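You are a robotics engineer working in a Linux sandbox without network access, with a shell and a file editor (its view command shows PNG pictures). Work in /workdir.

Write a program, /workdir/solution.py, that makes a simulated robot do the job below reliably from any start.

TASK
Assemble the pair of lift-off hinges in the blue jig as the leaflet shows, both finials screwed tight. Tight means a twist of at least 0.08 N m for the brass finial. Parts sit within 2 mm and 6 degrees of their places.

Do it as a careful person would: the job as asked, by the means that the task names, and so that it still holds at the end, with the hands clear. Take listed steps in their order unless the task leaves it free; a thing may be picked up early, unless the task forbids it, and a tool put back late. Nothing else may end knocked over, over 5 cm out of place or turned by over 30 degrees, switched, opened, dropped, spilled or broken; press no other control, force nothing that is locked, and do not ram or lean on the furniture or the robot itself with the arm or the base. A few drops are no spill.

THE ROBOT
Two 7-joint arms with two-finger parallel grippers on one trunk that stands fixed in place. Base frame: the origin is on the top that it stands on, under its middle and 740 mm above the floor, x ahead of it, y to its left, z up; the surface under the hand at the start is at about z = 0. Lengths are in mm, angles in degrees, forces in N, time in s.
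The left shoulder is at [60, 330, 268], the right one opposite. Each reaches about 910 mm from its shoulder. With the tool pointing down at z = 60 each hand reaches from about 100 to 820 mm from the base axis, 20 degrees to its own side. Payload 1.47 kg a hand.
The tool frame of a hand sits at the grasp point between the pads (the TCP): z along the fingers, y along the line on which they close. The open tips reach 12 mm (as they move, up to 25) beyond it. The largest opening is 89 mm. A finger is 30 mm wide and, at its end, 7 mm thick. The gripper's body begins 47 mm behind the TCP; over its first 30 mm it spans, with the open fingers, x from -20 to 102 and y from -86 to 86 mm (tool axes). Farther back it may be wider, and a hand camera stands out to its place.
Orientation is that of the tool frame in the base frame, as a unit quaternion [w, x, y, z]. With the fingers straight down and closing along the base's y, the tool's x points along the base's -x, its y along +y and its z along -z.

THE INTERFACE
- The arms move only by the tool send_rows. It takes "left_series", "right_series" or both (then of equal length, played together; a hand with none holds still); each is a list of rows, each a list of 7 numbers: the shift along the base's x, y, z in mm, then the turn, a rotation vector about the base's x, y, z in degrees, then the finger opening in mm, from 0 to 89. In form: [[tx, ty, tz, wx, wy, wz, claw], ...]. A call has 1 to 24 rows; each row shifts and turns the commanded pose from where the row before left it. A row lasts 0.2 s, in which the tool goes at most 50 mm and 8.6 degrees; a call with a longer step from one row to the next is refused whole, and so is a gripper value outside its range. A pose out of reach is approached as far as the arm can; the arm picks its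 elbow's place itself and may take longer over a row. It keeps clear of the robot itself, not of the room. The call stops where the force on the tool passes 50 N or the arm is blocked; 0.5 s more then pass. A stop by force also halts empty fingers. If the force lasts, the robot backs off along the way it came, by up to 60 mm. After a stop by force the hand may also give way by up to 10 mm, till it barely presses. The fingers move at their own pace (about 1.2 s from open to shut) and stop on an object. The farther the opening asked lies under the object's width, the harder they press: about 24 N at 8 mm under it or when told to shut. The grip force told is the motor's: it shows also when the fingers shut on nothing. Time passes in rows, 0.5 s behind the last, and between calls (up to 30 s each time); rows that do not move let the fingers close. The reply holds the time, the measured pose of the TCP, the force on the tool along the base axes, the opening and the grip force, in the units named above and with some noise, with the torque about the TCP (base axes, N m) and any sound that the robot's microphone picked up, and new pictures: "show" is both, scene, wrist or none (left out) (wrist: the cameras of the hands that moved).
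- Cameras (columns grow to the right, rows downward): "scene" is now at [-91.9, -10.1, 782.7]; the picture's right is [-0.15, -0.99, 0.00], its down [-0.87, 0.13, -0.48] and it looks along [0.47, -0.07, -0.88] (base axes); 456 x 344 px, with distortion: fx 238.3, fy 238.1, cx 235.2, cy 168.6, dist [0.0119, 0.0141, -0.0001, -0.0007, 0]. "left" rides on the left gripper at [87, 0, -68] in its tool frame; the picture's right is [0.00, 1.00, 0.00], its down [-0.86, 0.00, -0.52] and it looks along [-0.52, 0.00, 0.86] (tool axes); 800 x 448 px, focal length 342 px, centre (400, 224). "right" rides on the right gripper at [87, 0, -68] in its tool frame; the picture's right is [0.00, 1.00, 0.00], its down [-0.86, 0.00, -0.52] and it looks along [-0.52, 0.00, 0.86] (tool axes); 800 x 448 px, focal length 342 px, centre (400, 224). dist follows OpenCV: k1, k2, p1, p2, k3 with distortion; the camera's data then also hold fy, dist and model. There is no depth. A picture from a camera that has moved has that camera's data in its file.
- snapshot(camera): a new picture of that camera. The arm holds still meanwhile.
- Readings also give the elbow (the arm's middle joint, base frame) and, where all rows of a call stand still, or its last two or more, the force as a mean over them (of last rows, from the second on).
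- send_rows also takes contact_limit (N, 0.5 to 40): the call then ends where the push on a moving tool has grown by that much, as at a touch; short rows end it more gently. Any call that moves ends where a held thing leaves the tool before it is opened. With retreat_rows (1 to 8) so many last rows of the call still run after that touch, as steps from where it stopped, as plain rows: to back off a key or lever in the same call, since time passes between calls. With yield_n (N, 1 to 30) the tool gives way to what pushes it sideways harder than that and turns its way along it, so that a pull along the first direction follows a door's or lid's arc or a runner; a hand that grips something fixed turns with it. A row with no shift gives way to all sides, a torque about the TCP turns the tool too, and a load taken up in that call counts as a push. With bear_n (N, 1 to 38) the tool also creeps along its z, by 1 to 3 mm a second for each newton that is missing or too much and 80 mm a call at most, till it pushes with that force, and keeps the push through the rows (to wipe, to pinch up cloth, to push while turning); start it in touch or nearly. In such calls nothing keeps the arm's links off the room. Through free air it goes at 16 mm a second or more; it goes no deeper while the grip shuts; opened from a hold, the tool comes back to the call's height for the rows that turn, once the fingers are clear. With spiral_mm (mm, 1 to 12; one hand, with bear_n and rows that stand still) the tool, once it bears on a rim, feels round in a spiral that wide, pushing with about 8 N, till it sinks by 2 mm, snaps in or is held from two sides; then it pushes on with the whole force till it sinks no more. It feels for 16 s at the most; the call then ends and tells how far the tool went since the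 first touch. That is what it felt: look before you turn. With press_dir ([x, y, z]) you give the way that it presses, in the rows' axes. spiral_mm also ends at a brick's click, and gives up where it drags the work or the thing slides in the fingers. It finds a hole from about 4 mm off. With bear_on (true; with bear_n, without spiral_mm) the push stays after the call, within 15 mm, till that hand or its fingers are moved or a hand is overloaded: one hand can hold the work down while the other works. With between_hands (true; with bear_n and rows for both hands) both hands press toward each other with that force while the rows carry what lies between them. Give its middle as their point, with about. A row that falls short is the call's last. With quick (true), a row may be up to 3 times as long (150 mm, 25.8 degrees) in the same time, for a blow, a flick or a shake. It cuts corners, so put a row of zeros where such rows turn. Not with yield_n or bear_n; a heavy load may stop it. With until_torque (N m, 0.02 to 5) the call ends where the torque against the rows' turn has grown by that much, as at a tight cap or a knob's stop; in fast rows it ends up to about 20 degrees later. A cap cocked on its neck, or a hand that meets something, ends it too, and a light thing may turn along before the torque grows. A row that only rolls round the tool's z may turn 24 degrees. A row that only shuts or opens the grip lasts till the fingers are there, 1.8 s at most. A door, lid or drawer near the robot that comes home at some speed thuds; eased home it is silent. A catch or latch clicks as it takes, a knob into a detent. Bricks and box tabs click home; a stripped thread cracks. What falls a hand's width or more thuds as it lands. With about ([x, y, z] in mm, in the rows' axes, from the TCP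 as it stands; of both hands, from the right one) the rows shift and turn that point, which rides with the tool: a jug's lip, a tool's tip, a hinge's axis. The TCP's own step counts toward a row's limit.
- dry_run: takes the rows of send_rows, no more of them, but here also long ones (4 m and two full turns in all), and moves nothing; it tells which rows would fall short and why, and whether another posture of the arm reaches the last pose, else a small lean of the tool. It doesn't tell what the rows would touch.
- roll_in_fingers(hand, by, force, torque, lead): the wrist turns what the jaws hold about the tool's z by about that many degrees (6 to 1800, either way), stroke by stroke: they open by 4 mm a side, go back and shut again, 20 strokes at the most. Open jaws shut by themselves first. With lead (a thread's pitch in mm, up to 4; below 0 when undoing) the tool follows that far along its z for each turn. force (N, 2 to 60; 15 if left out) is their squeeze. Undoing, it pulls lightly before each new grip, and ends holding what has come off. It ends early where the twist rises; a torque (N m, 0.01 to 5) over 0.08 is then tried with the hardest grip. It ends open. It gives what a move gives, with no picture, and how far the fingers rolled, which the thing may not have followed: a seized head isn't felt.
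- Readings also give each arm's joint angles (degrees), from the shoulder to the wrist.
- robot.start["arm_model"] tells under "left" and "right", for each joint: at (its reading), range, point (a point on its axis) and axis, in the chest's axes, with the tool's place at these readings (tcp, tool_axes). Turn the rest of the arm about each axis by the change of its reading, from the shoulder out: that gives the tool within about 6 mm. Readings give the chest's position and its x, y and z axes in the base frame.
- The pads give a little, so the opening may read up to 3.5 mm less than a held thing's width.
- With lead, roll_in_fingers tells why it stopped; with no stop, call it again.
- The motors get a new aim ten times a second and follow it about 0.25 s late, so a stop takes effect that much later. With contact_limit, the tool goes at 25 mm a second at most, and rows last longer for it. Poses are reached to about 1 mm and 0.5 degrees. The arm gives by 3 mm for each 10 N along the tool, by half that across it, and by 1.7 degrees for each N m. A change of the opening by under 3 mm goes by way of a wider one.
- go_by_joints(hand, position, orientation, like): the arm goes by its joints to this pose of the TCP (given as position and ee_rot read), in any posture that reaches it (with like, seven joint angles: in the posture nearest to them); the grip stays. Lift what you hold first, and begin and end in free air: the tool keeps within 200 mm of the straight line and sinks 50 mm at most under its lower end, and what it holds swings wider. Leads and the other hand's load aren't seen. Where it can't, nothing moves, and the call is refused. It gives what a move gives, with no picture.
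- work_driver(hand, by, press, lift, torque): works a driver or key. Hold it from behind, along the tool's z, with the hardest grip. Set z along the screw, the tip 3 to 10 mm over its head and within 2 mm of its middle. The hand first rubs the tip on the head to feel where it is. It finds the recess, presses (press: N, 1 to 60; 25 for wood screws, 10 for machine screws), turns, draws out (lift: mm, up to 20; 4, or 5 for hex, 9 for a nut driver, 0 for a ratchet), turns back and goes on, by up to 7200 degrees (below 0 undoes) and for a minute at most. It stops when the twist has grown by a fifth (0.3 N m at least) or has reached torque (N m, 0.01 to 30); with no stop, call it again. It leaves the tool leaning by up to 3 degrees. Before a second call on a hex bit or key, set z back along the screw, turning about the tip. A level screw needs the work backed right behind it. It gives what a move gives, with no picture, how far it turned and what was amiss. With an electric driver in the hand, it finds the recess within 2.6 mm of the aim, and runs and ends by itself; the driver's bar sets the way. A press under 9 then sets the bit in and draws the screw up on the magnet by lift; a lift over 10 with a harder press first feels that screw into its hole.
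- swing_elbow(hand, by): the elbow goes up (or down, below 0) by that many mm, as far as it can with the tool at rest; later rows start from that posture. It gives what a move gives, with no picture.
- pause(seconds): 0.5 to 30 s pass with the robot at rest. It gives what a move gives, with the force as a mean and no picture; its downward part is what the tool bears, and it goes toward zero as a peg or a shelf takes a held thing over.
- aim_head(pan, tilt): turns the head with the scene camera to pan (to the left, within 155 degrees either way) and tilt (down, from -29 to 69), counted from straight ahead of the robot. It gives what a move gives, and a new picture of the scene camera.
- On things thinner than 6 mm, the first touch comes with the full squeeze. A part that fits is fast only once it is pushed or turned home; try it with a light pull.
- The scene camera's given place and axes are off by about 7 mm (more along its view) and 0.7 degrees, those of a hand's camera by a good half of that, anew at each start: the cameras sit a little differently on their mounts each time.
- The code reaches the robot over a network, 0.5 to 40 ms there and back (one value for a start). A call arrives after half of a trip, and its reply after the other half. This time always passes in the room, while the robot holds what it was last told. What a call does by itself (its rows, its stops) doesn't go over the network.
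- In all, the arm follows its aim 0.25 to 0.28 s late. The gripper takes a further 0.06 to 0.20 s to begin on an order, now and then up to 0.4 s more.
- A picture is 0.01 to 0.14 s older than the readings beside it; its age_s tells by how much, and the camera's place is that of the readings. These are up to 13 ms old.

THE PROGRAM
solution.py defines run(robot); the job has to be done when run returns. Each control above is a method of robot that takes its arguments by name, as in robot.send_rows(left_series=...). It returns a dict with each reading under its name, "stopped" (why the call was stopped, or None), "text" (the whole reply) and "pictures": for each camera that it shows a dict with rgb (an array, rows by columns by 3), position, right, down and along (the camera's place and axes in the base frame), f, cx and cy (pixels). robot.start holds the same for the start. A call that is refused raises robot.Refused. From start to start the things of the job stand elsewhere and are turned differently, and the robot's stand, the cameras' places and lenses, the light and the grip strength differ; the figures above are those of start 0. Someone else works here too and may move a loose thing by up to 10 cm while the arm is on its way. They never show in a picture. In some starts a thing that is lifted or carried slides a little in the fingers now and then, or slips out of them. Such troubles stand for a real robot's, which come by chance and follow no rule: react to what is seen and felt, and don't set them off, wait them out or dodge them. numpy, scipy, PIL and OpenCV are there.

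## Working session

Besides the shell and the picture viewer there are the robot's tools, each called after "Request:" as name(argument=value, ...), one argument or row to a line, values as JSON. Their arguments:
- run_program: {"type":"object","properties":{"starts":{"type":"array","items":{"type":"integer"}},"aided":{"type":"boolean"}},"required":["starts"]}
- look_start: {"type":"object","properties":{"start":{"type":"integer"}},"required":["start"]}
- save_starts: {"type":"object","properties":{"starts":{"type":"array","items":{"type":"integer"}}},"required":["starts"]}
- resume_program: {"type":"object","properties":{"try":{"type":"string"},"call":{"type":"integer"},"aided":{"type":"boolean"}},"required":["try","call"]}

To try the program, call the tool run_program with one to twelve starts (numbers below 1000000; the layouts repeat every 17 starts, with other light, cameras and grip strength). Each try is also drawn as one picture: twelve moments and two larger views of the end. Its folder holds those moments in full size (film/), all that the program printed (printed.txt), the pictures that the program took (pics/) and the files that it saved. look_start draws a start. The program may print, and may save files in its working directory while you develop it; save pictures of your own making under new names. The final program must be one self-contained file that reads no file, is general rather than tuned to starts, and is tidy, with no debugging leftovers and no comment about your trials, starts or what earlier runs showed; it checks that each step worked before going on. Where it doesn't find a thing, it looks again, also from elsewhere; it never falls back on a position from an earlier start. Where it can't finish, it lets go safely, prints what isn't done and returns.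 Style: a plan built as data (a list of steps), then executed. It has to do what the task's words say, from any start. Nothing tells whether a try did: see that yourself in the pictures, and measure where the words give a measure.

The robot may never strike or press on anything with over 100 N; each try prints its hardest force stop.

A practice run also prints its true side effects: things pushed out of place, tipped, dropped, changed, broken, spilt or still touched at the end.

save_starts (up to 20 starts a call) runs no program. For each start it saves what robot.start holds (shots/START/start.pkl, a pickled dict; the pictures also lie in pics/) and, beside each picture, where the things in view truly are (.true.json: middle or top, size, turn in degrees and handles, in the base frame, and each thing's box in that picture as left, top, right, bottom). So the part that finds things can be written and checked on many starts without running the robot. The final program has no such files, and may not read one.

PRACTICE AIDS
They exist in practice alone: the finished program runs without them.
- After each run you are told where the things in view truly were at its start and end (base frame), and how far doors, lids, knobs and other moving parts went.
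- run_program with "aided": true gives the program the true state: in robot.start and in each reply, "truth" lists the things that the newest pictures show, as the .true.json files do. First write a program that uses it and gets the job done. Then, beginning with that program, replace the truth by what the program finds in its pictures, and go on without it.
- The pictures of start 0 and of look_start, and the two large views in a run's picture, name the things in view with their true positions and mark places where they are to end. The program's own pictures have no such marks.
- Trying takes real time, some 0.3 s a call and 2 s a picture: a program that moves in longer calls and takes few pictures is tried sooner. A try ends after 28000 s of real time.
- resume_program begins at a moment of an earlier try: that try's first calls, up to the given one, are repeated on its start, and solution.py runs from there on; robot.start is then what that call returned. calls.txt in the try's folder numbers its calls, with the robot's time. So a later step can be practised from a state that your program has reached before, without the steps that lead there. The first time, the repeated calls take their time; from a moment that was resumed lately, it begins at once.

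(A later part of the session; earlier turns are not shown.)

```bash
cd /workdir; cat src/30_vision.py src/40_search.py
```

```text
# ---------------------------------------------------------------- pictures, and fitting shapes to them

MOUNT = Pose(turn(Z, 90) @ turn(X, -31.14), (86.69, 0, -67.91))   # a hand camera's design place on the tool


class Calibration:
    """What a camera's given pose is off by: on its mount, and as a shift against the arm's own readings."""

    def __init__(self):
        self.mount = np.zeros(6)
        self.shift = np.zeros(3)


class View:
    """One picture with its camera."""

    def __init__(self, picture, calibration, opening=None):
        self.rgb = np.asarray(picture["rgb"])
        axes = np.column_stack([picture["right"], picture["down"], picture["along"]])
        self.given = Pose(Rotation.from_matrix(axes).as_matrix(), picture["position"])
        self.focal = vec(picture["f"], picture.get("fy", picture["f"]))
        self.centre = vec(picture["cx"], picture["cy"]) - 0.5
        self.size = vec(*self.rgb.shape[1::-1])
        self.calibration = calibration
        self.opening = opening

    @property
    def camera(self):
        return self.given.nudged(self.calibration.mount).shifted(self.calibration.shift)

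    @property
    def tool(self):
        """Where the hand that bears the camera stood."""
        return (self.given @ MOUNT.inv()).shifted(self.calibration.shift)

    def features(self):
        """Brightness and two colour differences, in which edges are sought."""
        tone = (self.rgb.astype(np.float32) / 255 + 0.01) ** 0.6
        red, green, blue = tone[..., 0], tone[..., 1], tone[..., 2]
        return np.dstack([cv2.GaussianBlur(tone.mean(axis=2), (0, 0), 0.6),
                          cv2.GaussianBlur(red - blue, (0, 0), 1.0) * 0.6,
                          cv2.GaussianBlur(green - (red + blue) / 2, (0, 0), 1.0) * 0.6])

    def patches(self, level):
        """For each patch of 4 x 4 pixels, the point behind it at this height."""
        return self.on_level(np.stack(np.meshgrid(*(np.arange(1.5, size, 4) for size in self.size)), -1), level)

    def uncovered(self, bodies, level=0.0):
        points = self.patches(level)
        return self.sees(points.reshape(-1, 3), bodies, 0).reshape(points.shape[:2])

    def colours(self):
        """For each colour, how well each pixel fits it, from -1 to 1. The table top serves as white balance."""
        red, green, blue = np.moveaxis(np.log(cv2.GaussianBlur(self.rgb.astype(np.float32), (0, 0), 0.8) + 4), -1, 0)
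        tones, floor = np.dstack([blue - red, green - (red + blue) / 2, green]), self.patches(0)
        table = (np.abs(floor[..., 0] - 275) < 145) & (np.abs(floor[..., 1]) < 600) & self.uncovered([])
        cool, yellow, light = np.moveaxis(tones - np.median(tones[2::4, 2::4][table | ~table.any()], axis=0), -1, 0)
        grey = np.minimum((cool - 0.18) / 0.07, (0.7 - cool) / 0.1)
        warm_or_glaring = np.maximum((-cool - 0.15) / 0.15, (light - 0.7) / 0.2)
        fits = {"steel": np.minimum(grey, (light + 0.5) / 0.2), "paper": np.minimum(grey + 0.5, (light - 0.3) / 0.1),
                "brass": np.minimum((yellow - 0.16) / 0.06, warm_or_glaring), "blue": (cool - 0.8) / 0.15}
        return {name: np.clip(values, -1, 1).astype(np.float16) for name, values in fits.items()}

    def evidence(self, colour, free):
        """The fit to a colour on the free patches, and 0 elsewhere."""
        free = cv2.erode(free.astype(np.uint8), np.ones((3, 3), np.uint8), borderValue=0)
        return self.colours[colour] * cv2.resize(free, self.rgb.shape[1::-1], interpolation=cv2.INTER_NEAREST)

    def pick(self, image, points):
        column, row = np.moveaxis(np.clip(self.project(points) + 0.5, 0, self.size - 1).astype(int), -1, 0)
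        return image[row, column].astype(np.float32)

    def project(self, points):
        q = self.camera.local(points)
        return q[..., :2] / np.maximum(q[..., 2:], 1.0) * self.focal + self.centre

    def rays(self, pixels):
        flat = (np.asarray(pixels, float) - self.centre) / self.focal
        return unit(np.concatenate([flat, np.ones(flat.shape[:-1] + (1,))], -1) @ self.camera.R.T)

    def on_level(self, pixels, z):
        """Where the rays through these pixels meet the height z."""
        rays, eye = self.rays(pixels), self.camera.p
        return eye + rays * ((z - eye[2]) / np.minimum(rays[..., 2:], -0.05))

    def sees(self, points, others=(), margin=6):
        """Which points are in the picture, and hidden neither by the fingers nor by the other bodies."""
        camera, pixels = self.camera, self.project(points)
        seen = (camera.local(points)[:, 2] > 25) & inside(pixels, margin, self.size - margin)
        screens = [(body.shape, body.pose, -0.2) for body in others]
        if self.opening is not None:
            screens.append((hand_shape(round(self.opening), False), self.tool, -0.3))
        for shape, pose, swell in screens:
            if seen.any():
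                seen[seen] = ~shape.hides(pose.local(points[seen]), pose.local(camera.p), swell)
        return seen

    def find_edges(self, pixels, normals, reach):
        """For each pixel, the offset along its normal to the likeliest edge, and that edge's contrast."""
        steps = np.arange(-reach - 1, reach + 1.01, 0.5)
        profile = 0
        for aside in (-1.5, 0, 1.5):
            start = pixels + aside * normals[:, ::-1] * (-1, 1)
            at = (start[:, None] + steps[None, :, None] * normals[:, None]).astype(np.float32)
            profile = profile + cv2.remap(self.features, at[..., 0], at[..., 1], cv2.INTER_CUBIC,
                                          borderMode=cv2.BORDER_REPLICATE) / 3
        slope, steps = np.linalg.norm(profile[:, 2:] - profile[:, :-2], axis=2), steps[1:-1]
        inner = slope[:, 1:-1]
        peaks = (inner > slope[:, :-2]) & (inner >= slope[:, 2:])
        merit = peaks * np.sqrt(inner) * np.exp(-0.5 * (steps[1:-1] / (0.6 * reach)) ** 2)
        best, row = merit.argmax(axis=1) + 1, np.arange(len(pixels))
        before, peak, after = slope[row, best - 1], slope[row, best], slope[row, best + 1]
        found = merit.max(axis=1) > 0
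        offset = steps[best] + 0.25 * (before - after) / np.minimum(before - 2 * peak + after, -1e-9)
        return offset * found, peak * found


FREE = (20, 20, 20, 20, 20, 20)
FLAT = (10, 10, 0.01, 0.01, 0.01, 10)
RESTING = (10, 10, 0.05, 0.01, 0.01, 10)


class Body:
    """A shape at a place. A fit may move it by slack: three lengths and three angles in the axes of a pivot."""

    def __init__(self, kind, shape, pose, slack=FREE, pivot=None):
        self.kind, self.shape, self.pose, self.slack = kind, shape, pose, vec(*slack)
        self.pivot = pose.inv() @ (pivot or pose)
        self.support = 0.0       # the share of its visible outline that the last fit found edges for
        self.cover = 0.0         # how much of its colour the pictures show inside its silhouette
        self.merit = 0.0         # how well edges and colour together bear out its pose

    @property
    def middle(self):
        return self.pose.at(self.shape.middle)

    @property
    def heights(self):
        return self.pose.at(self.shape.probes)[:, 2]

    def gap(self, points):
        return self.shape.distance(self.pose.local(points))

    def moved(self, pose, slack=FREE, pivot=None):
        return Body(self.kind, self.shape, pose, slack, pivot)

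    def room(self, others, enough=15.0):
        """How far it stays from the nearest of the other bodies, up to enough."""
        least = enough
        for other in others:
            if other.gap(self.middle) - norm(np.ptp(self.shape.bounds, axis=0)) / 2 < least:
                for a, b in ((self, other), (other, self)):
                    points, (lo, hi) = (b.pose.inv() @ a.pose).at(a.shape.probes), b.shape.bounds
                    points = points[inside(points, lo - enough, hi + enough)]
                    least = min(least, b.shape.distance(points).min(initial=least))
        return least


def visible_outline(body, view, others, spacing):
    """The points of a body's outline that show in a view, their pixels, and the outline's normals there."""
    camera = view.camera
    points, tangents = body.shape.outline(body.pose.local(camera.p), spacing)
    points, tangents = body.pose.at(points), tangents @ body.pose.R.T
    pixels = view.project(points)
    along = view.project(points + 0.1 * tangents) - pixels
    across_view = np.linalg.norm(along, axis=1) * camera.local(points)[:, 2] > 0.02 * view.focal[0]
    seen = across_view & view.sees(points, [body, *others])
    return points[seen], pixels[seen], unit(along[seen])[:, ::-1] * (1, -1)


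def tint(body, views, screens, colour):
    """How well the part of a body's surface that is in sight fits a colour, from -1 to 1."""
    points, areas = body.pose.at(body.shape.skin[0]), body.shape.skin[1] @ body.pose.R.T
    total, size = 0.0, 1e-4
    for view in views:
        seen = np.maximum((areas * unit(view.camera.p - points)).sum(axis=1), 0) * view.sees(points, [body, *screens])
        total, size = total + view.pick(view.colours[colour], points) @ seen, size + seen.sum()
    return total / size


def has_its_colour(body, views, screens):
    """Tells a brass part from a steel one of the same outline, and an upright pin from a blue slot's edges."""
    if COLOURS[body.kind] == "brass":
        return tint(body, views, screens, "brass") > -0.95
    return body.kind != "pin" or body.pose.R[2, 2] ** 2 < 0.9 or tint(body, views, screens, "blue") < -0.7


def edge_weight(contrast):
    return (contrast / (contrast + 0.024)) ** 2


def drift(body, view, earlier):
    """How far, in pixels, the edges of a body have gone up or down between two pictures from the same place."""
    _, pixels, normals = visible_outline(body, view, [], 0.7)
    level = np.abs(normals[:, 1]) > 0.6
    if level.sum() < 4:
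        return math.inf
    offsets, contrasts = zip(*(picture.find_edges(pixels[level], normals[level], 5) for picture in (view, earlier)))
    contrast = np.min(contrasts, axis=0) + 1e-4
    return np.quantile(np.abs(np.subtract(*offsets)), 0.5, weights=edge_weight(contrast), method="inverted_cdf")


def response(points, gain, pivot):
    """How the edges at these points move for each length and angle in a pivot's axes; gain is that for a shift."""
    return np.c_[gain @ pivot.R, np.radians(np.cross(points - pivot.p, gain) @ pivot.R)]


def fit(bodies, views, reaches=(6, 4, 2, 2), others=(), calibrations=(), spacing=2.0, depth_slack=0.001):
    """Moves the bodies, and corrects the given calibrations, till outlines lie on the pictures' edges.

    With depth_slack, a body may look as large in each view as if it were that much nearer or farther.
    """
    slack = np.concatenate([body.slack for body in bodies] + [(3, 3, 6, 0.5, 0.5, 0.5)] * len(calibrations)
                           + [[depth_slack] * len(views)])
    size, stiffness = len(slack), 1 / slack ** 2
    starts = [body.pose @ body.pivot for body in bodies]
    for reach in reaches:
        pivots = [body.pose @ body.pivot for body in bodies]
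        rows, facts = [np.zeros((0, size))], [np.zeros((0, 4))]
        for (k, view), (i, body) in itertools.product(enumerate(views), enumerate(bodies)):
            screens = [other for other in (*bodies, *others) if other is not body]
            points, pixels, normals = visible_outline(body, view, screens, spacing)
            if len(points) < 4:
                continue
            offset, contrast = view.find_edges(pixels, normals, reach)
            camera, q = view.camera, view.camera.local(points)
            gain = (np.c_[normals, -(normals * q[:, :2]).sum(axis=1) / q[:, 2]] * view.focal[0] / q[:, 2:]) @ camera.R.T
            row = np.zeros((len(points), size))
            row[:, 6 * i:6 * i + 6] = response(points, gain, pivots[i])
            row[:, -1 - k] = gain @ unit(points.mean(axis=0) - camera.p)
            if view.calibration in calibrations:
                at = 6 * (len(bodies) + calibrations.index(view.calibration))
                row[:, at:at + 6] = -response(points, gain, camera)
            rows.append(row)
            facts.append(np.c_[offset, contrast, np.linalg.norm(gain, axis=1), np.full(len(row), i)])
        rows, (offset, contrast, scale, owner) = np.vstack(rows), np.vstack(facts).T
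        moved = np.concatenate([start.step_to(pivot) for start, pivot in zip(starts, pivots)]
                               + [calibration.mount for calibration in calibrations] + [np.zeros(len(views))])
        trust, step = edge_weight(contrast) * (contrast > 0.006), np.zeros(size)
        for softness in np.geomspace(0.6 * reach, 0.2 * reach, 8):
            weight = trust / (1 + ((offset - rows @ step) / softness) ** 2)
            normal = rows.T @ (rows * weight[:, None]) + np.diag(stiffness)
            step = np.linalg.solve(normal, rows.T @ (weight * offset) - stiffness * moved)
        for i, body in enumerate(bodies):
            body.pose = pivots[i].nudged(step[6 * i:6 * i + 6]) @ body.pivot.inv()
        for i, calibration in enumerate(calibrations, len(bodies)):
            calibration.mount = calibration.mount + step[6 * i:6 * i + 6]
    nearness = np.exp(-0.5 * (offset - rows @ step) ** 2 / (0.5 + (0.22 * scale) ** 2))
    hit = np.clip(contrast / 0.02 - 0.25, 0, 1) * nearness
    for i, body in enumerate(bodies):
        body.support = hit[owner == i].sum() / max((owner == i).sum(), 12)


# ---------------------------------------------------------------- finding things by colour and outline

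class Search:
    """Looks for a kind of thing in some views, past the bodies that are already known."""

    def __init__(self, kind, views, known, spot=None):
        self.kind, self.shape = kind, SHAPES[kind]
        self.near = [] if spot is None else [body for body in known if body.gap(spot) < 90]
        if spot is not None:
            views = [view for view in views if view.sees(spot[None])[0]]
            views = sorted(views, key=lambda view: norm(view.camera.p - spot))[:5]
        self.views, self.maps = views, []
        for view in views:
            free = view.uncovered([body for body in known if body.kind not in FIXTURES])
            if self.near:
                free &= view.uncovered([body for body in self.near if body.kind in FIXTURES], spot[2] + 4)
            self.maps.append(view.evidence(COLOURS[kind], free))

    def spots(self, lo, hi, cell=3.0):
        """The middles of the patches between two corners on whose colour the views agree, largest first."""
        grid = np.stack(np.meshgrid(*(np.arange(a, b + 1, step) for a, b, step in zip(lo, hi, (cell, cell, 2 * cell))),
                                    indexing="ij"), -1)
        votes = [view.pick(image, grid) for view, image in zip(self.views, self.maps)]
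        agreed = np.sum(votes, axis=0) / (np.count_nonzero(votes, axis=0) + 0.7 * (len(votes) > 1) + 1e-3)
        plan = (agreed.max(axis=2) > 0.45).astype(np.uint8)
        plan = cv2.morphologyEx(plan, cv2.MORPH_CLOSE, np.ones((3, 3), np.uint8))
        _, labels, stats, _ = cv2.connectedComponentsWithStats(plan)
        least = 0.2 * np.prod(np.sort(np.diff(self.shape.bounds, axis=0)[0])[1:]) / cell ** 2
        weight = np.maximum(agreed - 0.3, 0) ** 2
        return [np.average(grid[labels == i].reshape(-1, 3), axis=0, weights=weight[labels == i].ravel())
                for i in 1 + np.argsort(-stats[1:, cv2.CC_STAT_AREA]) if stats[i, cv2.CC_STAT_AREA] >= least]

    def cover(self, turns, middles):
        """For many poses at once: the colour evidence inside the silhouettes, and their size."""
        points, areas = self.shape.skin
        points = (points - self.shape.middle) @ turns.transpose(0, 2, 1) + middles[:, None]
        areas = areas @ turns.transpose(0, 2, 1)
        total, size = np.zeros((2, len(turns)))
        for view, image in zip(self.views, self.maps):
            values, sight = view.pick(image, points), (view.camera.p - middles) / 250
            seen = np.maximum(areas @ (sight / (sight ** 2).sum(axis=1, keepdims=True) ** 1.5)[:, :, None], 0)[..., 0]
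            total, size = total + (values * seen).sum(axis=1), size + (np.abs(values) * seen).sum(axis=1)
        return total - size * 0.03 * np.maximum(-points[..., 2].min(axis=1), 0), size

    def climb(self, turns, middles, spread, keep=12):
        """Improves the best of these poses by random steps; spread is their first size, in the base's axes."""
        best = np.argsort(-self.cover(turns, middles)[0])[:keep]
        turns, middles = turns[best], middles[best]
        for scale in np.geomspace(1, 0.15, 16):
            steps = RANDOM.normal(size=(len(turns), 24, 6)) * spread * scale
            steps *= RANDOM.random(steps.shape) < 0.45
            steps[:, 0] = 0
            turns = from_rotvec(steps[..., 3:].reshape(-1, 3)) @ np.repeat(turns, 24, axis=0)
            middles = (middles[:, None] + steps[..., :3]).reshape(-1, 3)
            scores = self.cover(turns, middles)[0].reshape(-1, 24)
            best = (scores.argmax(axis=1) + 24 * np.arange(len(scores)))[np.argsort(-scores.max(axis=1))]
            turns, middles = turns[best], middles[best]
        return [Pose(R, middle - R @ self.shape.middle) for R, middle in zip(turns, middles)]

    def standing(self, middle, reach, yaws, axes):
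        """Likely poses of a big thing that stands on the table within reach of middle, turned by up to yaws."""
        offsets = RANDOM.uniform(-1, 1, (1500, 3)) * (*reach, 0)
        turns = from_rotvec(np.outer(RANDOM.uniform(-yaws, yaws, 1500), Z)) @ axes
        return self.climb(turns, middle + offsets, vec(*np.multiply(reach, 0.15), 0, 0, 0, 0.2 * yaws), 5)

    def judge(self, pose, reaches=(4, 2, 2), slack=FREE):
        """The thing fitted to the edges from this pose on, with a merit that is near 1 where it really lies."""
        body = Body(self.kind, self.shape, pose, slack, Pose(None, pose.at(self.shape.middle)))
        fit([body], self.views, reaches, self.near, spacing=1.5)
        (total,), (size,) = self.cover(body.pose.R[None], body.middle[None])
        body.merit, body.cover = body.support * (3 + total / (size + 0.01)) / 4, max(total, size / 2)
        return body

    def confirm(self, pose, slack):
        """The same for a pose that is expected. Upright steel mirrors what is round it, so its edges alone count."""
        body = self.judge(pose, (7, 4, 2, 2), slack)
        if COLOURS[self.kind] == "steel" and pose.R[2, 2] ** 2 > 0.5:
            body.merit = 0.85 * body.support
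        body.merit *= has_its_colour(body, self.views, self.near)
        return body

    def level_under(self, points):
        """The height of the table, or of the highest top of a fixture, that is under one of the points."""
        tops = [round(hi[2] + 0.3) for body in self.near if body.kind in FIXTURES for lo, hi in body.shape.boxes
                if inside(body.pose.local(points), (*lo[:2], hi[2] - 4), (*hi[:2], math.inf)).any()]
        return max(tops, default=0)

    def at_rest(self, body):
        """A round part fitted anew as standing, and as lying, squarely on what is under it."""
        for axis in (Z, body.pose.R[:, 2] * (1, 1, 0) + 0.01 * X, -Z)[:2 + (self.kind == "finial")]:
            R = axes_from(axis, X)
            pose = Pose(R, body.middle - R @ self.shape.middle)
            points = pose.at(self.shape.probes)
            foot = points[points[:, 2] < points[:, 2].min() + 0.5]
            drop = foot[:, 2].min() - self.level_under((foot + foot.mean(axis=0)) / 2)
            if abs(drop) < 5:
                yield self.judge(pose.shifted(-drop * Z), slack=RESTING)

    def part_at(self, spot):
        """The likeliest way in which a part lies at this spot."""
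        span, middle = self.shape.length, self.shape.middle
        turns = Rotation.random(1500, RANDOM).as_matrix()
        middles = spot + RANDOM.normal(size=(1500, 3)) * (1 + span / 40)
        poses = self.climb(turns, middles, vec(*[2 + span / 20] * 3, 18, 18, 18))
        flips = [turn(axis, 180) for axis in {"ring": (), "pin": (), "finial": (X,)}.get(self.kind, (X, Y, Z))]
        poses[1:1] = [poses[0] @ Pose(flip, middle - flip @ middle) for flip in flips]
        axes, distinct = [0, 2] if "leaf" in self.kind else [2], []
        for pose in poses:
            if all(max(angle_between(pose.R[:, i], other.R[:, i]) for i in axes) > 25 for other in distinct):
                distinct.append(pose)
        bodies = [self.judge(pose, (3 + span // 12, 3 + span // 30, 3, 2, 2)) for pose in distinct[:6]]
        if self.kind == "finial":
            bodies = [body for body in bodies if body.pose.R[2, 2] > -0.5] or bodies
        resting = [] if "leaf" in self.kind else [rest for body in bodies for rest in self.at_rest(body)]
        for body in bodies + resting:
            body.merit *= np.clip(1.3 + 0.2 * min(body.room(self.near, 1), body.heights.min()), 0.3, 1)
        return max(bodies + resting, key=lambda body: body.merit * body.cover * (1.15 if body in resting else 1))
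```

```bash
cd /workdir; cat src/60_bench.py src/70_crew.py
```

```text
# ---------------------------------------------------------------- what stands on the table

# A part's place in the jig: its yaw at the left station, its height, and how far above that it begins to enter.
PLACES = {"frame leaf": (90, 10, 18), "pin": (0, 22, 35), "ring": (0, 57, 41), "door leaf": (-90, 10, 35),
          "finial": (0, 105, 4)}
# Where a part is first looked for, on the jig's left: its yaw, its middle, and how far round that it may lie.
STORES = {"frame leaf": (90, (20, 239, 58), 0), "pin": (0, (-85, 195, 46), 0), "ring": (0, (-85, 240, 27), 75),
          "door leaf": (-90, (20, 330, 58), 900), "finial": (0, (0, 240, 13), 900)}
LOOSE = ("finial", "door leaf")
HOLDERS = (("rack", rack_shape, (20, 280, 0)), ("block", block_shape, (-85, 240, 0)))
LEAFLET_MIDDLE, LEAFLET_LEAN = (230, 0, 134), 29.5
PATCH = vec(-290, -470, 0), vec(190, 470, 0)      # the corners of this job's patch of the table, from the jig
FREE_TOP = vec(-400, -590, 0), vec(380, 470, 0)   # the same for all of the table on which a part can roll about
KEEP_CLEAR = (((390, -700, 0), (490, 700, 500)),                                      # the wall
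              ((-420, 470, 0), (390, 900, 45)), ((-420, 670, 0), (390, 900, 200)),    # the neighbours' things
              ((-420, -680, 0), (390, -900, 200)))
CONVINCING = 0.42                                 # the least merit at which a part counts as found
FAINT = 0.35                                      # the least support at which an assembled part counts as still there


def name_of(kind, side):
    return f"{HANDS[side < 0]} {kind}"


class Part(Body):
    def __init__(self, kind, side, jig):
        (yaw, height, self.entry), (store_yaw, store, self.scatter) = PLACES[kind], STORES[kind]
        self.side, self.goal = side, jig @ Pose(turn(Z, side * yaw), (0, side * STATION, height))
        self.store = jig @ Pose(turn(Z, side * store_yaw), vec(1, side, 1) * store) @ Pose(None, -SHAPES[kind].middle)
        super().__init__(kind, SHAPES[kind], self.store)
        self.name = name_of(kind, side)
        self.sure, self.done = False, False      # whether its pose is known, and whether it is assembled
        self.failures, self.misses = 0, 0        # how often a step with it went wrong, and how often it did not enter
        self.fumbles = collections.Counter()     # how often each sort of grasp was tried where it lies

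    def off_goal(self):
        """How far it is from its place: aside and in height (mm), and in angle (degrees)."""
        shift = self.middle - self.goal.at(self.shape.middle)
        yaw, _, tilt = map(angle_between, self.pose.R.T, self.goal.R.T)
        if self.kind in ("pin", "ring"):
            tilt = min(tilt, 180 - tilt)
        return norm(shift[:2]), shift[2], max(tilt, yaw) if "leaf" in self.kind else tilt


class Bench:
    def __init__(self):
        self.table = Body("table", solid([((-200, -900, -40), (800, 900, 0))]), Pose())
        self.posts = [Body("robot", solid(rods=[(0, 70, 50), (0, 350, 42)]), Pose())]
        self.posts += [Body("robot", solid(rods=[(0, 14, 65), (0, 330, 51)]), Pose(None, SHOULDER * (1, side, 0)))
                       for side in SIDES]
        self.jig, self.fixtures, self.leaflet, self.limits, self.parts = Pose(None, (300, 0, 0)), [], [], [], {}

    def known(self, but=None):
        return [*self.posts, *self.fixtures, *self.leaflet, *(part for part in self.parts.values() if part is not but)]

    def obstacles(self, but=None):
        return self.known(but) + self.limits

    def hinges(self):
        """The two hinges as they will stand in the end."""
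        return [part.moved(part.goal) for part in self.parts.values()]

    def set_leaflet(self, pose):
        self.leaflet = [Body("leaflet", solid([((0, -212, -6), (170, 212, 297))]), pose)]

    def glimpse_jig(self, view):
        """Finds the jig roughly. The leaflet behind it, the wall and the neighbours' patches are kept clear of."""
        search = Search("jig", [view], self.posts)
        for spot in search.spots((100, -500, 12), (600, 500, 12), 5)[:1]:
            pose = search.standing(spot, (30, 30), 80, np.eye(3))[0]
            self.jig = Pose(pose.R, pose.p * (1, 1, 0))
            R = self.jig.R @ turn(Y, LEAFLET_LEAN)
            self.set_leaflet(Pose(R, self.jig.at(LEAFLET_MIDDLE) - R @ SHAPES["leaflet"].middle))
            self.limits = [Body("limit", solid([zone]), Pose(None, self.jig.p)) for zone in KEEP_CLEAR]
            return True
        return False

    def measure_fixtures(self, views):
        """Fits the jig, the racks and the blocks, and with them the hand cameras' places on their mounts."""
        layout = [("jig", SHAPES["jig"], vec(0, 0, 0))]
        layout += [(kind, shape(side), place * vec(1, side, 1)) for kind, shape, place in HOLDERS for side in SIDES]
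        plates, calibrations = Shape(), list(dict.fromkeys(view.calibration for view in views))
        for _, shape, place in layout:
            plates.box(*(shape.boxes[0] + place), "top")

        def fitted(pose, mounts, reaches):
            for calibration, mount in zip(calibrations, mounts):
                calibration.mount = mount
            whole = Body("jig", plates, Pose(pose.R, pose.p * (1, 1, 0)), FLAT)
            fit([whole], views, reaches, calibrations=calibrations, spacing=5)
            bodies = [Body(kind, shape, whole.pose @ Pose(None, place), np.divide(FLAT, 5))
                      for kind, shape, place in layout]
            fit(bodies, views, (3, 2, 2), calibrations=calibrations, spacing=3)
            support = np.mean([body.support for body in bodies])
            return support, bodies, [calibration.mount for calibration in calibrations]

        search = Search("jig", views, self.posts)
        rough = search.standing(self.jig.at(search.shape.middle), (40, 40), 10, self.jig.R)[0]
        best = fitted(rough, np.zeros((2, 6)), (16, 12, 8, 6, 4))
        for shift in (5 * Y, -5 * Y, 5 * X, -5 * X, 12 * Y, -12 * Y):
            again = fitted(best[1][0].pose.shifted(shift), np.divide(best[2], 2), (12, 8, 6, 4))
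            best = max(best, again, key=lambda result: result[0])
        support, self.fixtures, _ = fitted(best[1][0].pose, best[2], (3,))
        self.jig = self.fixtures[0].pose
        if support < 0.55:
            raise Trouble("the pictures do not show the jig clearly")

    def measure_leaflet(self, views, scene):
        search = Search("leaflet", [scene, *views], self.posts)
        poses = search.standing(self.jig.at(LEAFLET_MIDDLE), (110, 220), 20, self.jig.R @ turn(Y, LEAFLET_LEAN))
        sheets = [Body("leaflet", search.shape, pose, (10, 10, 0.3, 1, 0.05, 2)) for pose in poses[:3]]
        for sheet in sheets:
            fit([sheet], views, (20, 14, 8, 4, 2), spacing=5)
        self.set_leaflet(max(sheets, key=lambda sheet: sheet.support).pose)

    def list_parts(self, views):
        self.parts = {}
        for kind in PLACES:
            for side in SIDES:
                part = self.parts[kind, side] = Part(kind, side, self.jig)
                part.sure = self.recognise(part, views, [] if part.scatter else [part.store], part.middle, part.scatter)
            left, right = self.parts[kind, 1], self.parts[kind, -1]
            if left.middle[1] < right.middle[1]:
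                left.pose, left.sure, right.pose, right.sure = right.pose, right.sure, left.pose, left.sure

    def stack(self, side):
        """What is assembled at a station, from the bottom up."""
        return [part for part in self.parts.values() if part.side == side and part.done]

    def fit_parts(self, parts, views, slack, screens=()):
        """The parts fitted to pictures. Each is told how well these bear it out."""
        bodies, screens = [part.moved(part.pose, slack) for part in parts], [*self.fixtures[:1], *screens]
        fit(bodies, views, (6, 4, 2, 2), screens, spacing=1.5)
        for part, body in zip(parts, bodies):
            part.support = body.support * has_its_colour(body, views, bodies + screens)
        return bodies

    def measure_hinge(self, side, views, screens=()):
        """Fits what is assembled at a station, where it has a little play. Returns how far its top stands aside."""
        stack = self.stack(side)
        if not stack:
            return np.zeros(3)
        bodies = self.fit_parts(stack, views, (0.5, 0.5, 0.01, 0.01, 0.01, 1), screens)
        shown = [body.pose.p - part.goal.p for part, body in zip(stack, bodies)
                 if part.support > 0.45 and part.kind != "ring"]
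        aside = ([stack[-1].pose.p - stack[-1].goal.p] + shown)[-1] * (1, 1, 0)
        for part in stack:
            part.pose = part.goal.shifted(aside)
        return aside

    def require_hinge(self, side):
        """Takes back the assembled parts that the last fit should have shown and did not."""
        stack = self.stack(side)
        covered = ("pin", "ring") if self.parts["door leaf", side].done else ()
        missing = [part for part in stack if part.support < FAINT and part.kind not in covered]
        for part in missing:
            part.done, part.sure = False, False
        if missing:
            raise Trouble(f"the {missing[0].name} is no longer seen in its place")

    def review(self, views):
        """Finds all the loose parts anew."""
        for part in self.parts.values():
            if part.scatter and not part.done:
                part.sure = self.recognise(part, views, [part.pose], part.middle, 130)

    def recognise(self, part, views, guesses, centre, reach):
        """Seeks the part at the guessed poses, and by its colour within reach of centre. Tells whether it is found."""
        known, found = self.known(part), []
        for pose in guesses:
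            middle = pose.at(part.shape.middle)
            body = Search(part.kind, views, known, middle).confirm(pose, (1, 1, 1, 0.5, 0.5, 1))
            if body.merit > CONVINCING and norm(body.middle - middle) < 5:
                found.append((body.merit + 0.03, body))
                centre, reach = middle, min(reach, 1.5 * part.shape.length) * (middle[2] < 40)
        corners = self.jig.p + (PATCH if reach > 300 else FREE_TOP)
        lo, hi = np.clip(centre - reach, *corners), np.clip(centre + reach, *corners)
        for bottom, top in ((3, 51), (57, 123)) if reach else ():
            for spot in Search(part.kind, views, known).spots((*lo[:2], bottom), (*hi[:2], top))[:4]:
                body = Search(part.kind, views, known, spot).part_at(spot)
                found.append((body.merit, body))
            if any(merit > CONVINCING for merit, _ in found):
                break
        merit, body = max(found, key=lambda pair: pair[0], default=(0, None))
        if merit > CONVINCING:
            part.pose = body.pose
        return merit > CONVINCING


# ---------------------------------------------------------------- both arms: getting about, and looking

# The views over one half of the patch: the point looked at from the jig, the TCP's height, its yaw and its lean.
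OVERVIEW = (((-40, 300), 280, 90, 25), ((-10, 130), 175, 50, 12), ((-30, 230), 170, 135, 10),
            ((-70, 200), 280, 180, 15), ((-50, 60), 260, 215, 15), ((-20, 300), 190, 255, 20))
# What is looked at, from the jig, when a part has left the patch.
OUTSKIRTS = ((300, 330, 0), (300, -300, 0), (300, -500, 0), (0, -520, 0), (-280, -500, 0),
             (-300, -140, 0), (-300, 140, 0), (-280, 430, 0), (30, 420, 0), (110, 0, 0))


def viewpoint(target, R, height):
    """The tool's pose, with these axes and at this height, from which its camera looks at target."""
    sight, eye = R @ MOUNT.R @ vec(0, -0.15, 1), R @ MOUNT.p
    return Pose(R, target - eye + sight * (height + eye[2] - target[2]) / sight[2])


def hidden_share(part, eye, screens):
    points = part.pose.at(part.shape.skin[0][:30])
    return np.any([body.shape.hides(body.pose.local(points), body.pose.local(eye)) for body in screens], axis=0).mean()


class Crew:
    def __init__(self, robot, bench):
        self.robot, self.bench = robot, bench
        self.arms = [Arm(robot, name) for name in HANDS]

    def other(self, arm):
        return self.arms[arm is self.arms[0]]

    def holder(self, part):
        return next((arm for arm in self.arms if arm.load is part), None)

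    def room(self, arm, pose, enough=15.0):
        """How far the hand and its load would stay from everything else."""
        others = [*self.bench.obstacles(arm.load), self.other(arm).hand]
        return min(body.room(others, enough) for body in arm.bodies(pose))

    def raised(self, arm, pose):
        """The pose, lifted till hand and load pass over all that stands on the table."""
        tops = [part.heights.max() for part in self.bench.parts.values() if not self.holder(part)]
        lowest = min(body.heights.min() for body in arm.bodies(pose))
        return pose.shifted(max(max([110, *tops]) + 18 - lowest, 0) * Z)

    def route(self, arm, goal, beyond=()):
        """Rows that go up, over and down to goal, from where the arm can also reach the poses beyond; or None."""
        start, end = self.raised(arm, arm.aim), self.raised(arm, goal)
        hub, tight = vec(300, arm.side * 130, 290), ((start, self.room(arm, start)), (end, max(self.room(arm, end), 3)))

        def clear(pose):
            margin = min(10, *(room - 1 + 0.05 * norm(pose.p - near.p) for near, room in tight))
            return self.room(arm, pose, 10) >= margin

        for vias, other_way in itertools.product(([], [Pose(start.R, hub), Pose(end.R, hub)]), (False, True)):
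            legs = [start, *vias, end, goal, *beyond]
            up, over, down, further = (arm.sweep(legs[:count], other_way=other_way)
                                       for count in (1, 2 + len(vias), 3 + len(vias), None))
            if all(map(clear, over[len(up):])) and arm.can_follow(further):
                return down
        return None

    def ready(self, arm):
        """Lifts the hand over everything; empty fingers open, out of the camera's sight."""
        above = self.raised(arm, arm.aim)
        if above.p[2] > arm.aim.p[2] + 3:
            arm.move(above, 25)
        if not arm.load and arm.claw < 85:
            arm.grip(89)

    def park(self, arm):
        """Takes the hand up and out to its side, and eases the arm there."""
        outward = np.clip(430 + arm.side * self.bench.jig.p[1], 380, 520)
        place = Pose(attitude(arm.side * 90), (280, arm.side * outward, 320))
        if norm(arm.aim.step_to(place)) > 30:
            self.ready(arm)
            arm.follow(self.route(arm, place) or arm.sweep([arm.aim.shifted(max(300 - arm.aim.p[2], 0) * Z)]))
        if norm(arm.aim.step_to(place)) > 30 or np.abs(np.subtract(arm.joints, EASY_JOINTS)).max() > 60:
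            arm.unwind(place)

    def make_way_for(self, arm):
        if not self.other(arm).load:
            self.park(self.other(arm))

    def reach_for(self, options):
        """The rows to the first of the options (arm, goal, poses beyond, ...) that can be reached, and that option."""
        for option in itertools.islice(options, 40):
            arm, goal, beyond = option[:3]
            self.make_way_for(arm)
            rows = self.route(arm, goal, beyond)
            if rows:
                return rows, option
        raise Stuck("no arm finds a way there")

    def scene(self):
        """Pictures of the head's camera: as it stands, and then turned to other sides."""
        yield View(self.robot.snapshot(camera="scene")["pictures"]["scene"], Calibration())
        for pan in (0, 25, -25):
            yield View(self.robot.aim_head(pan=pan, tilt=58)["pictures"]["scene"], Calibration())

    def overview(self, veer=0.0):
        views = []
        for arm in self.arms:
            self.park(self.other(arm))
            self.ready(arm)
            for (x, y), height, yaw, lean in OVERVIEW:
                target = self.bench.jig.at((x, y * arm.side, 10))
                pose = viewpoint(target, attitude((yaw - veer) * arm.side, lean), height)
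                rows = self.route(arm, pose.shifted(max(200 - norm(arm.wrist(pose)[:2]), 0) * X))
                if rows:
                    arm.follow(rows)
                    views.append(arm.look())
        return views

    def look_round(self, part, distance=150):
        """Three views of the place where the part is thought to be, from different sides."""
        target, known = part.middle, self.bench.known(part)
        arm = min(self.arms, key=lambda arm: norm(arm.wrist(Pose(DOWN, target))) + 0.1 * norm(arm.aim.p - target))
        self.make_way_for(arm)
        self.ready(arm)
        options, views = [], []
        for yaw, lean, height in itertools.product(range(0, 360, 30), (-15, 0, 20), (100, 165, 230)):
            pose = viewpoint(target, attitude(yaw, lean), height)
            eye = pose.at(MOUNT.p)
            cost = arm.strain(pose) + abs(norm(eye - target) - distance) / 120 + 2 * hidden_share(part, eye, known)
            options.append((cost, pose, eye - target))

        def rank(option):
            return option[0] + sum(max(2 - angle_between(option[2], view.camera.p - target) / 22, 0) for view in views)

        for _ in range(3):
            options.sort(key=rank)
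            rows, _ = self.reach_for((arm, pose, []) for _, pose, _ in options if self.room(arm, pose) >= 15)
            arm.follow(rows)
            views.append(arm.look())
        return views

    def side_poses(self, holder):
        """Poses from which the other hand sees a held part, best along the line on which the fingers shut."""
        arm, part, options = self.other(holder), holder.load, []
        screens = [holder.hand, *(body for body in self.bench.known(part) if body.gap(part.middle) < 120)]
        own_sight = unit(holder.pose.at(MOUNT.p) - part.middle)
        stances = itertools.product(range(0, 360, 20), (45, 60), range(0, 360, 45), (140, 180, 215))
        for bearing, slope, roll, distance in stances:
            R = turn(Z, bearing) @ turn(Y, slope) @ attitude(roll)
            pose = Pose(R, part.middle - R @ (55, 0, distance))
            cost, eye = arm.strain(pose), pose.at(MOUNT.p)
            if cost < 1.2:
                sight = unit(eye - part.middle)
                cost += 3 * hidden_share(part, eye, screens)
                cost += (sight @ own_sight) ** 2 - 0.6 * abs(sight @ holder.pose.R[:, 1])
                options.append((cost + distance / 200 + 0.2 * part.failures * RANDOM.random(), pose))
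        return (pose for _, pose in sorted(options, key=lambda option: option[0]) if self.room(arm, pose) >= 15)

    def side_view(self, holder):
        arm = self.other(holder)
        self.ready(arm)
        arm.follow(self.reach_for((arm, pose, []) for pose in self.side_poses(holder))[0])
        view = arm.look()
        self.park(arm)
        return view

    def find(self, part):
        """Looks for a part where it was last, then all over the patch, then wherever it can have rolled."""
        part.sure = (self.find_near(part, 130) or self.find_on_patch(part, 0)
                     or self.find_afar(part) or self.find_on_patch(part, 25))
        if not part.sure:
            raise Trouble(f"the {part.name} is nowhere to be seen")

    def find_on_patch(self, part, veer):
        return self.bench.recognise(part, self.overview(veer), [], part.middle, 1000) and self.find_near(part, 40)

    def find_afar(self, part):
        for spot in sorted(self.bench.jig.at(OUTSKIRTS), key=lambda spot: norm(spot - part.middle)):
            try:
                views = self.look_round(part.moved(Pose(None, spot)), 280)
            except Stuck:
                continue
            if self.bench.recognise(part, views, [], spot, 200) and self.find_near(part, 40):
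                return True
        return False

    def find_near(self, part, reach):
        views, guesses = self.look_round(part), [part.pose]
        if norm((part.pose.p - part.goal.p)[:2]) < 30:
            aside = self.bench.measure_hinge(part.side, views, [part])
            guesses += [part.goal.shifted(aside + height * Z) for height in range(0, min(part.entry, 18) + 1, 4)]
        if norm((part.pose.p - part.store.p)[:2]) < 30 and not part.scatter:
            guesses.append(part.store)
        return self.bench.recognise(part, views, guesses, part.middle, reach)
```

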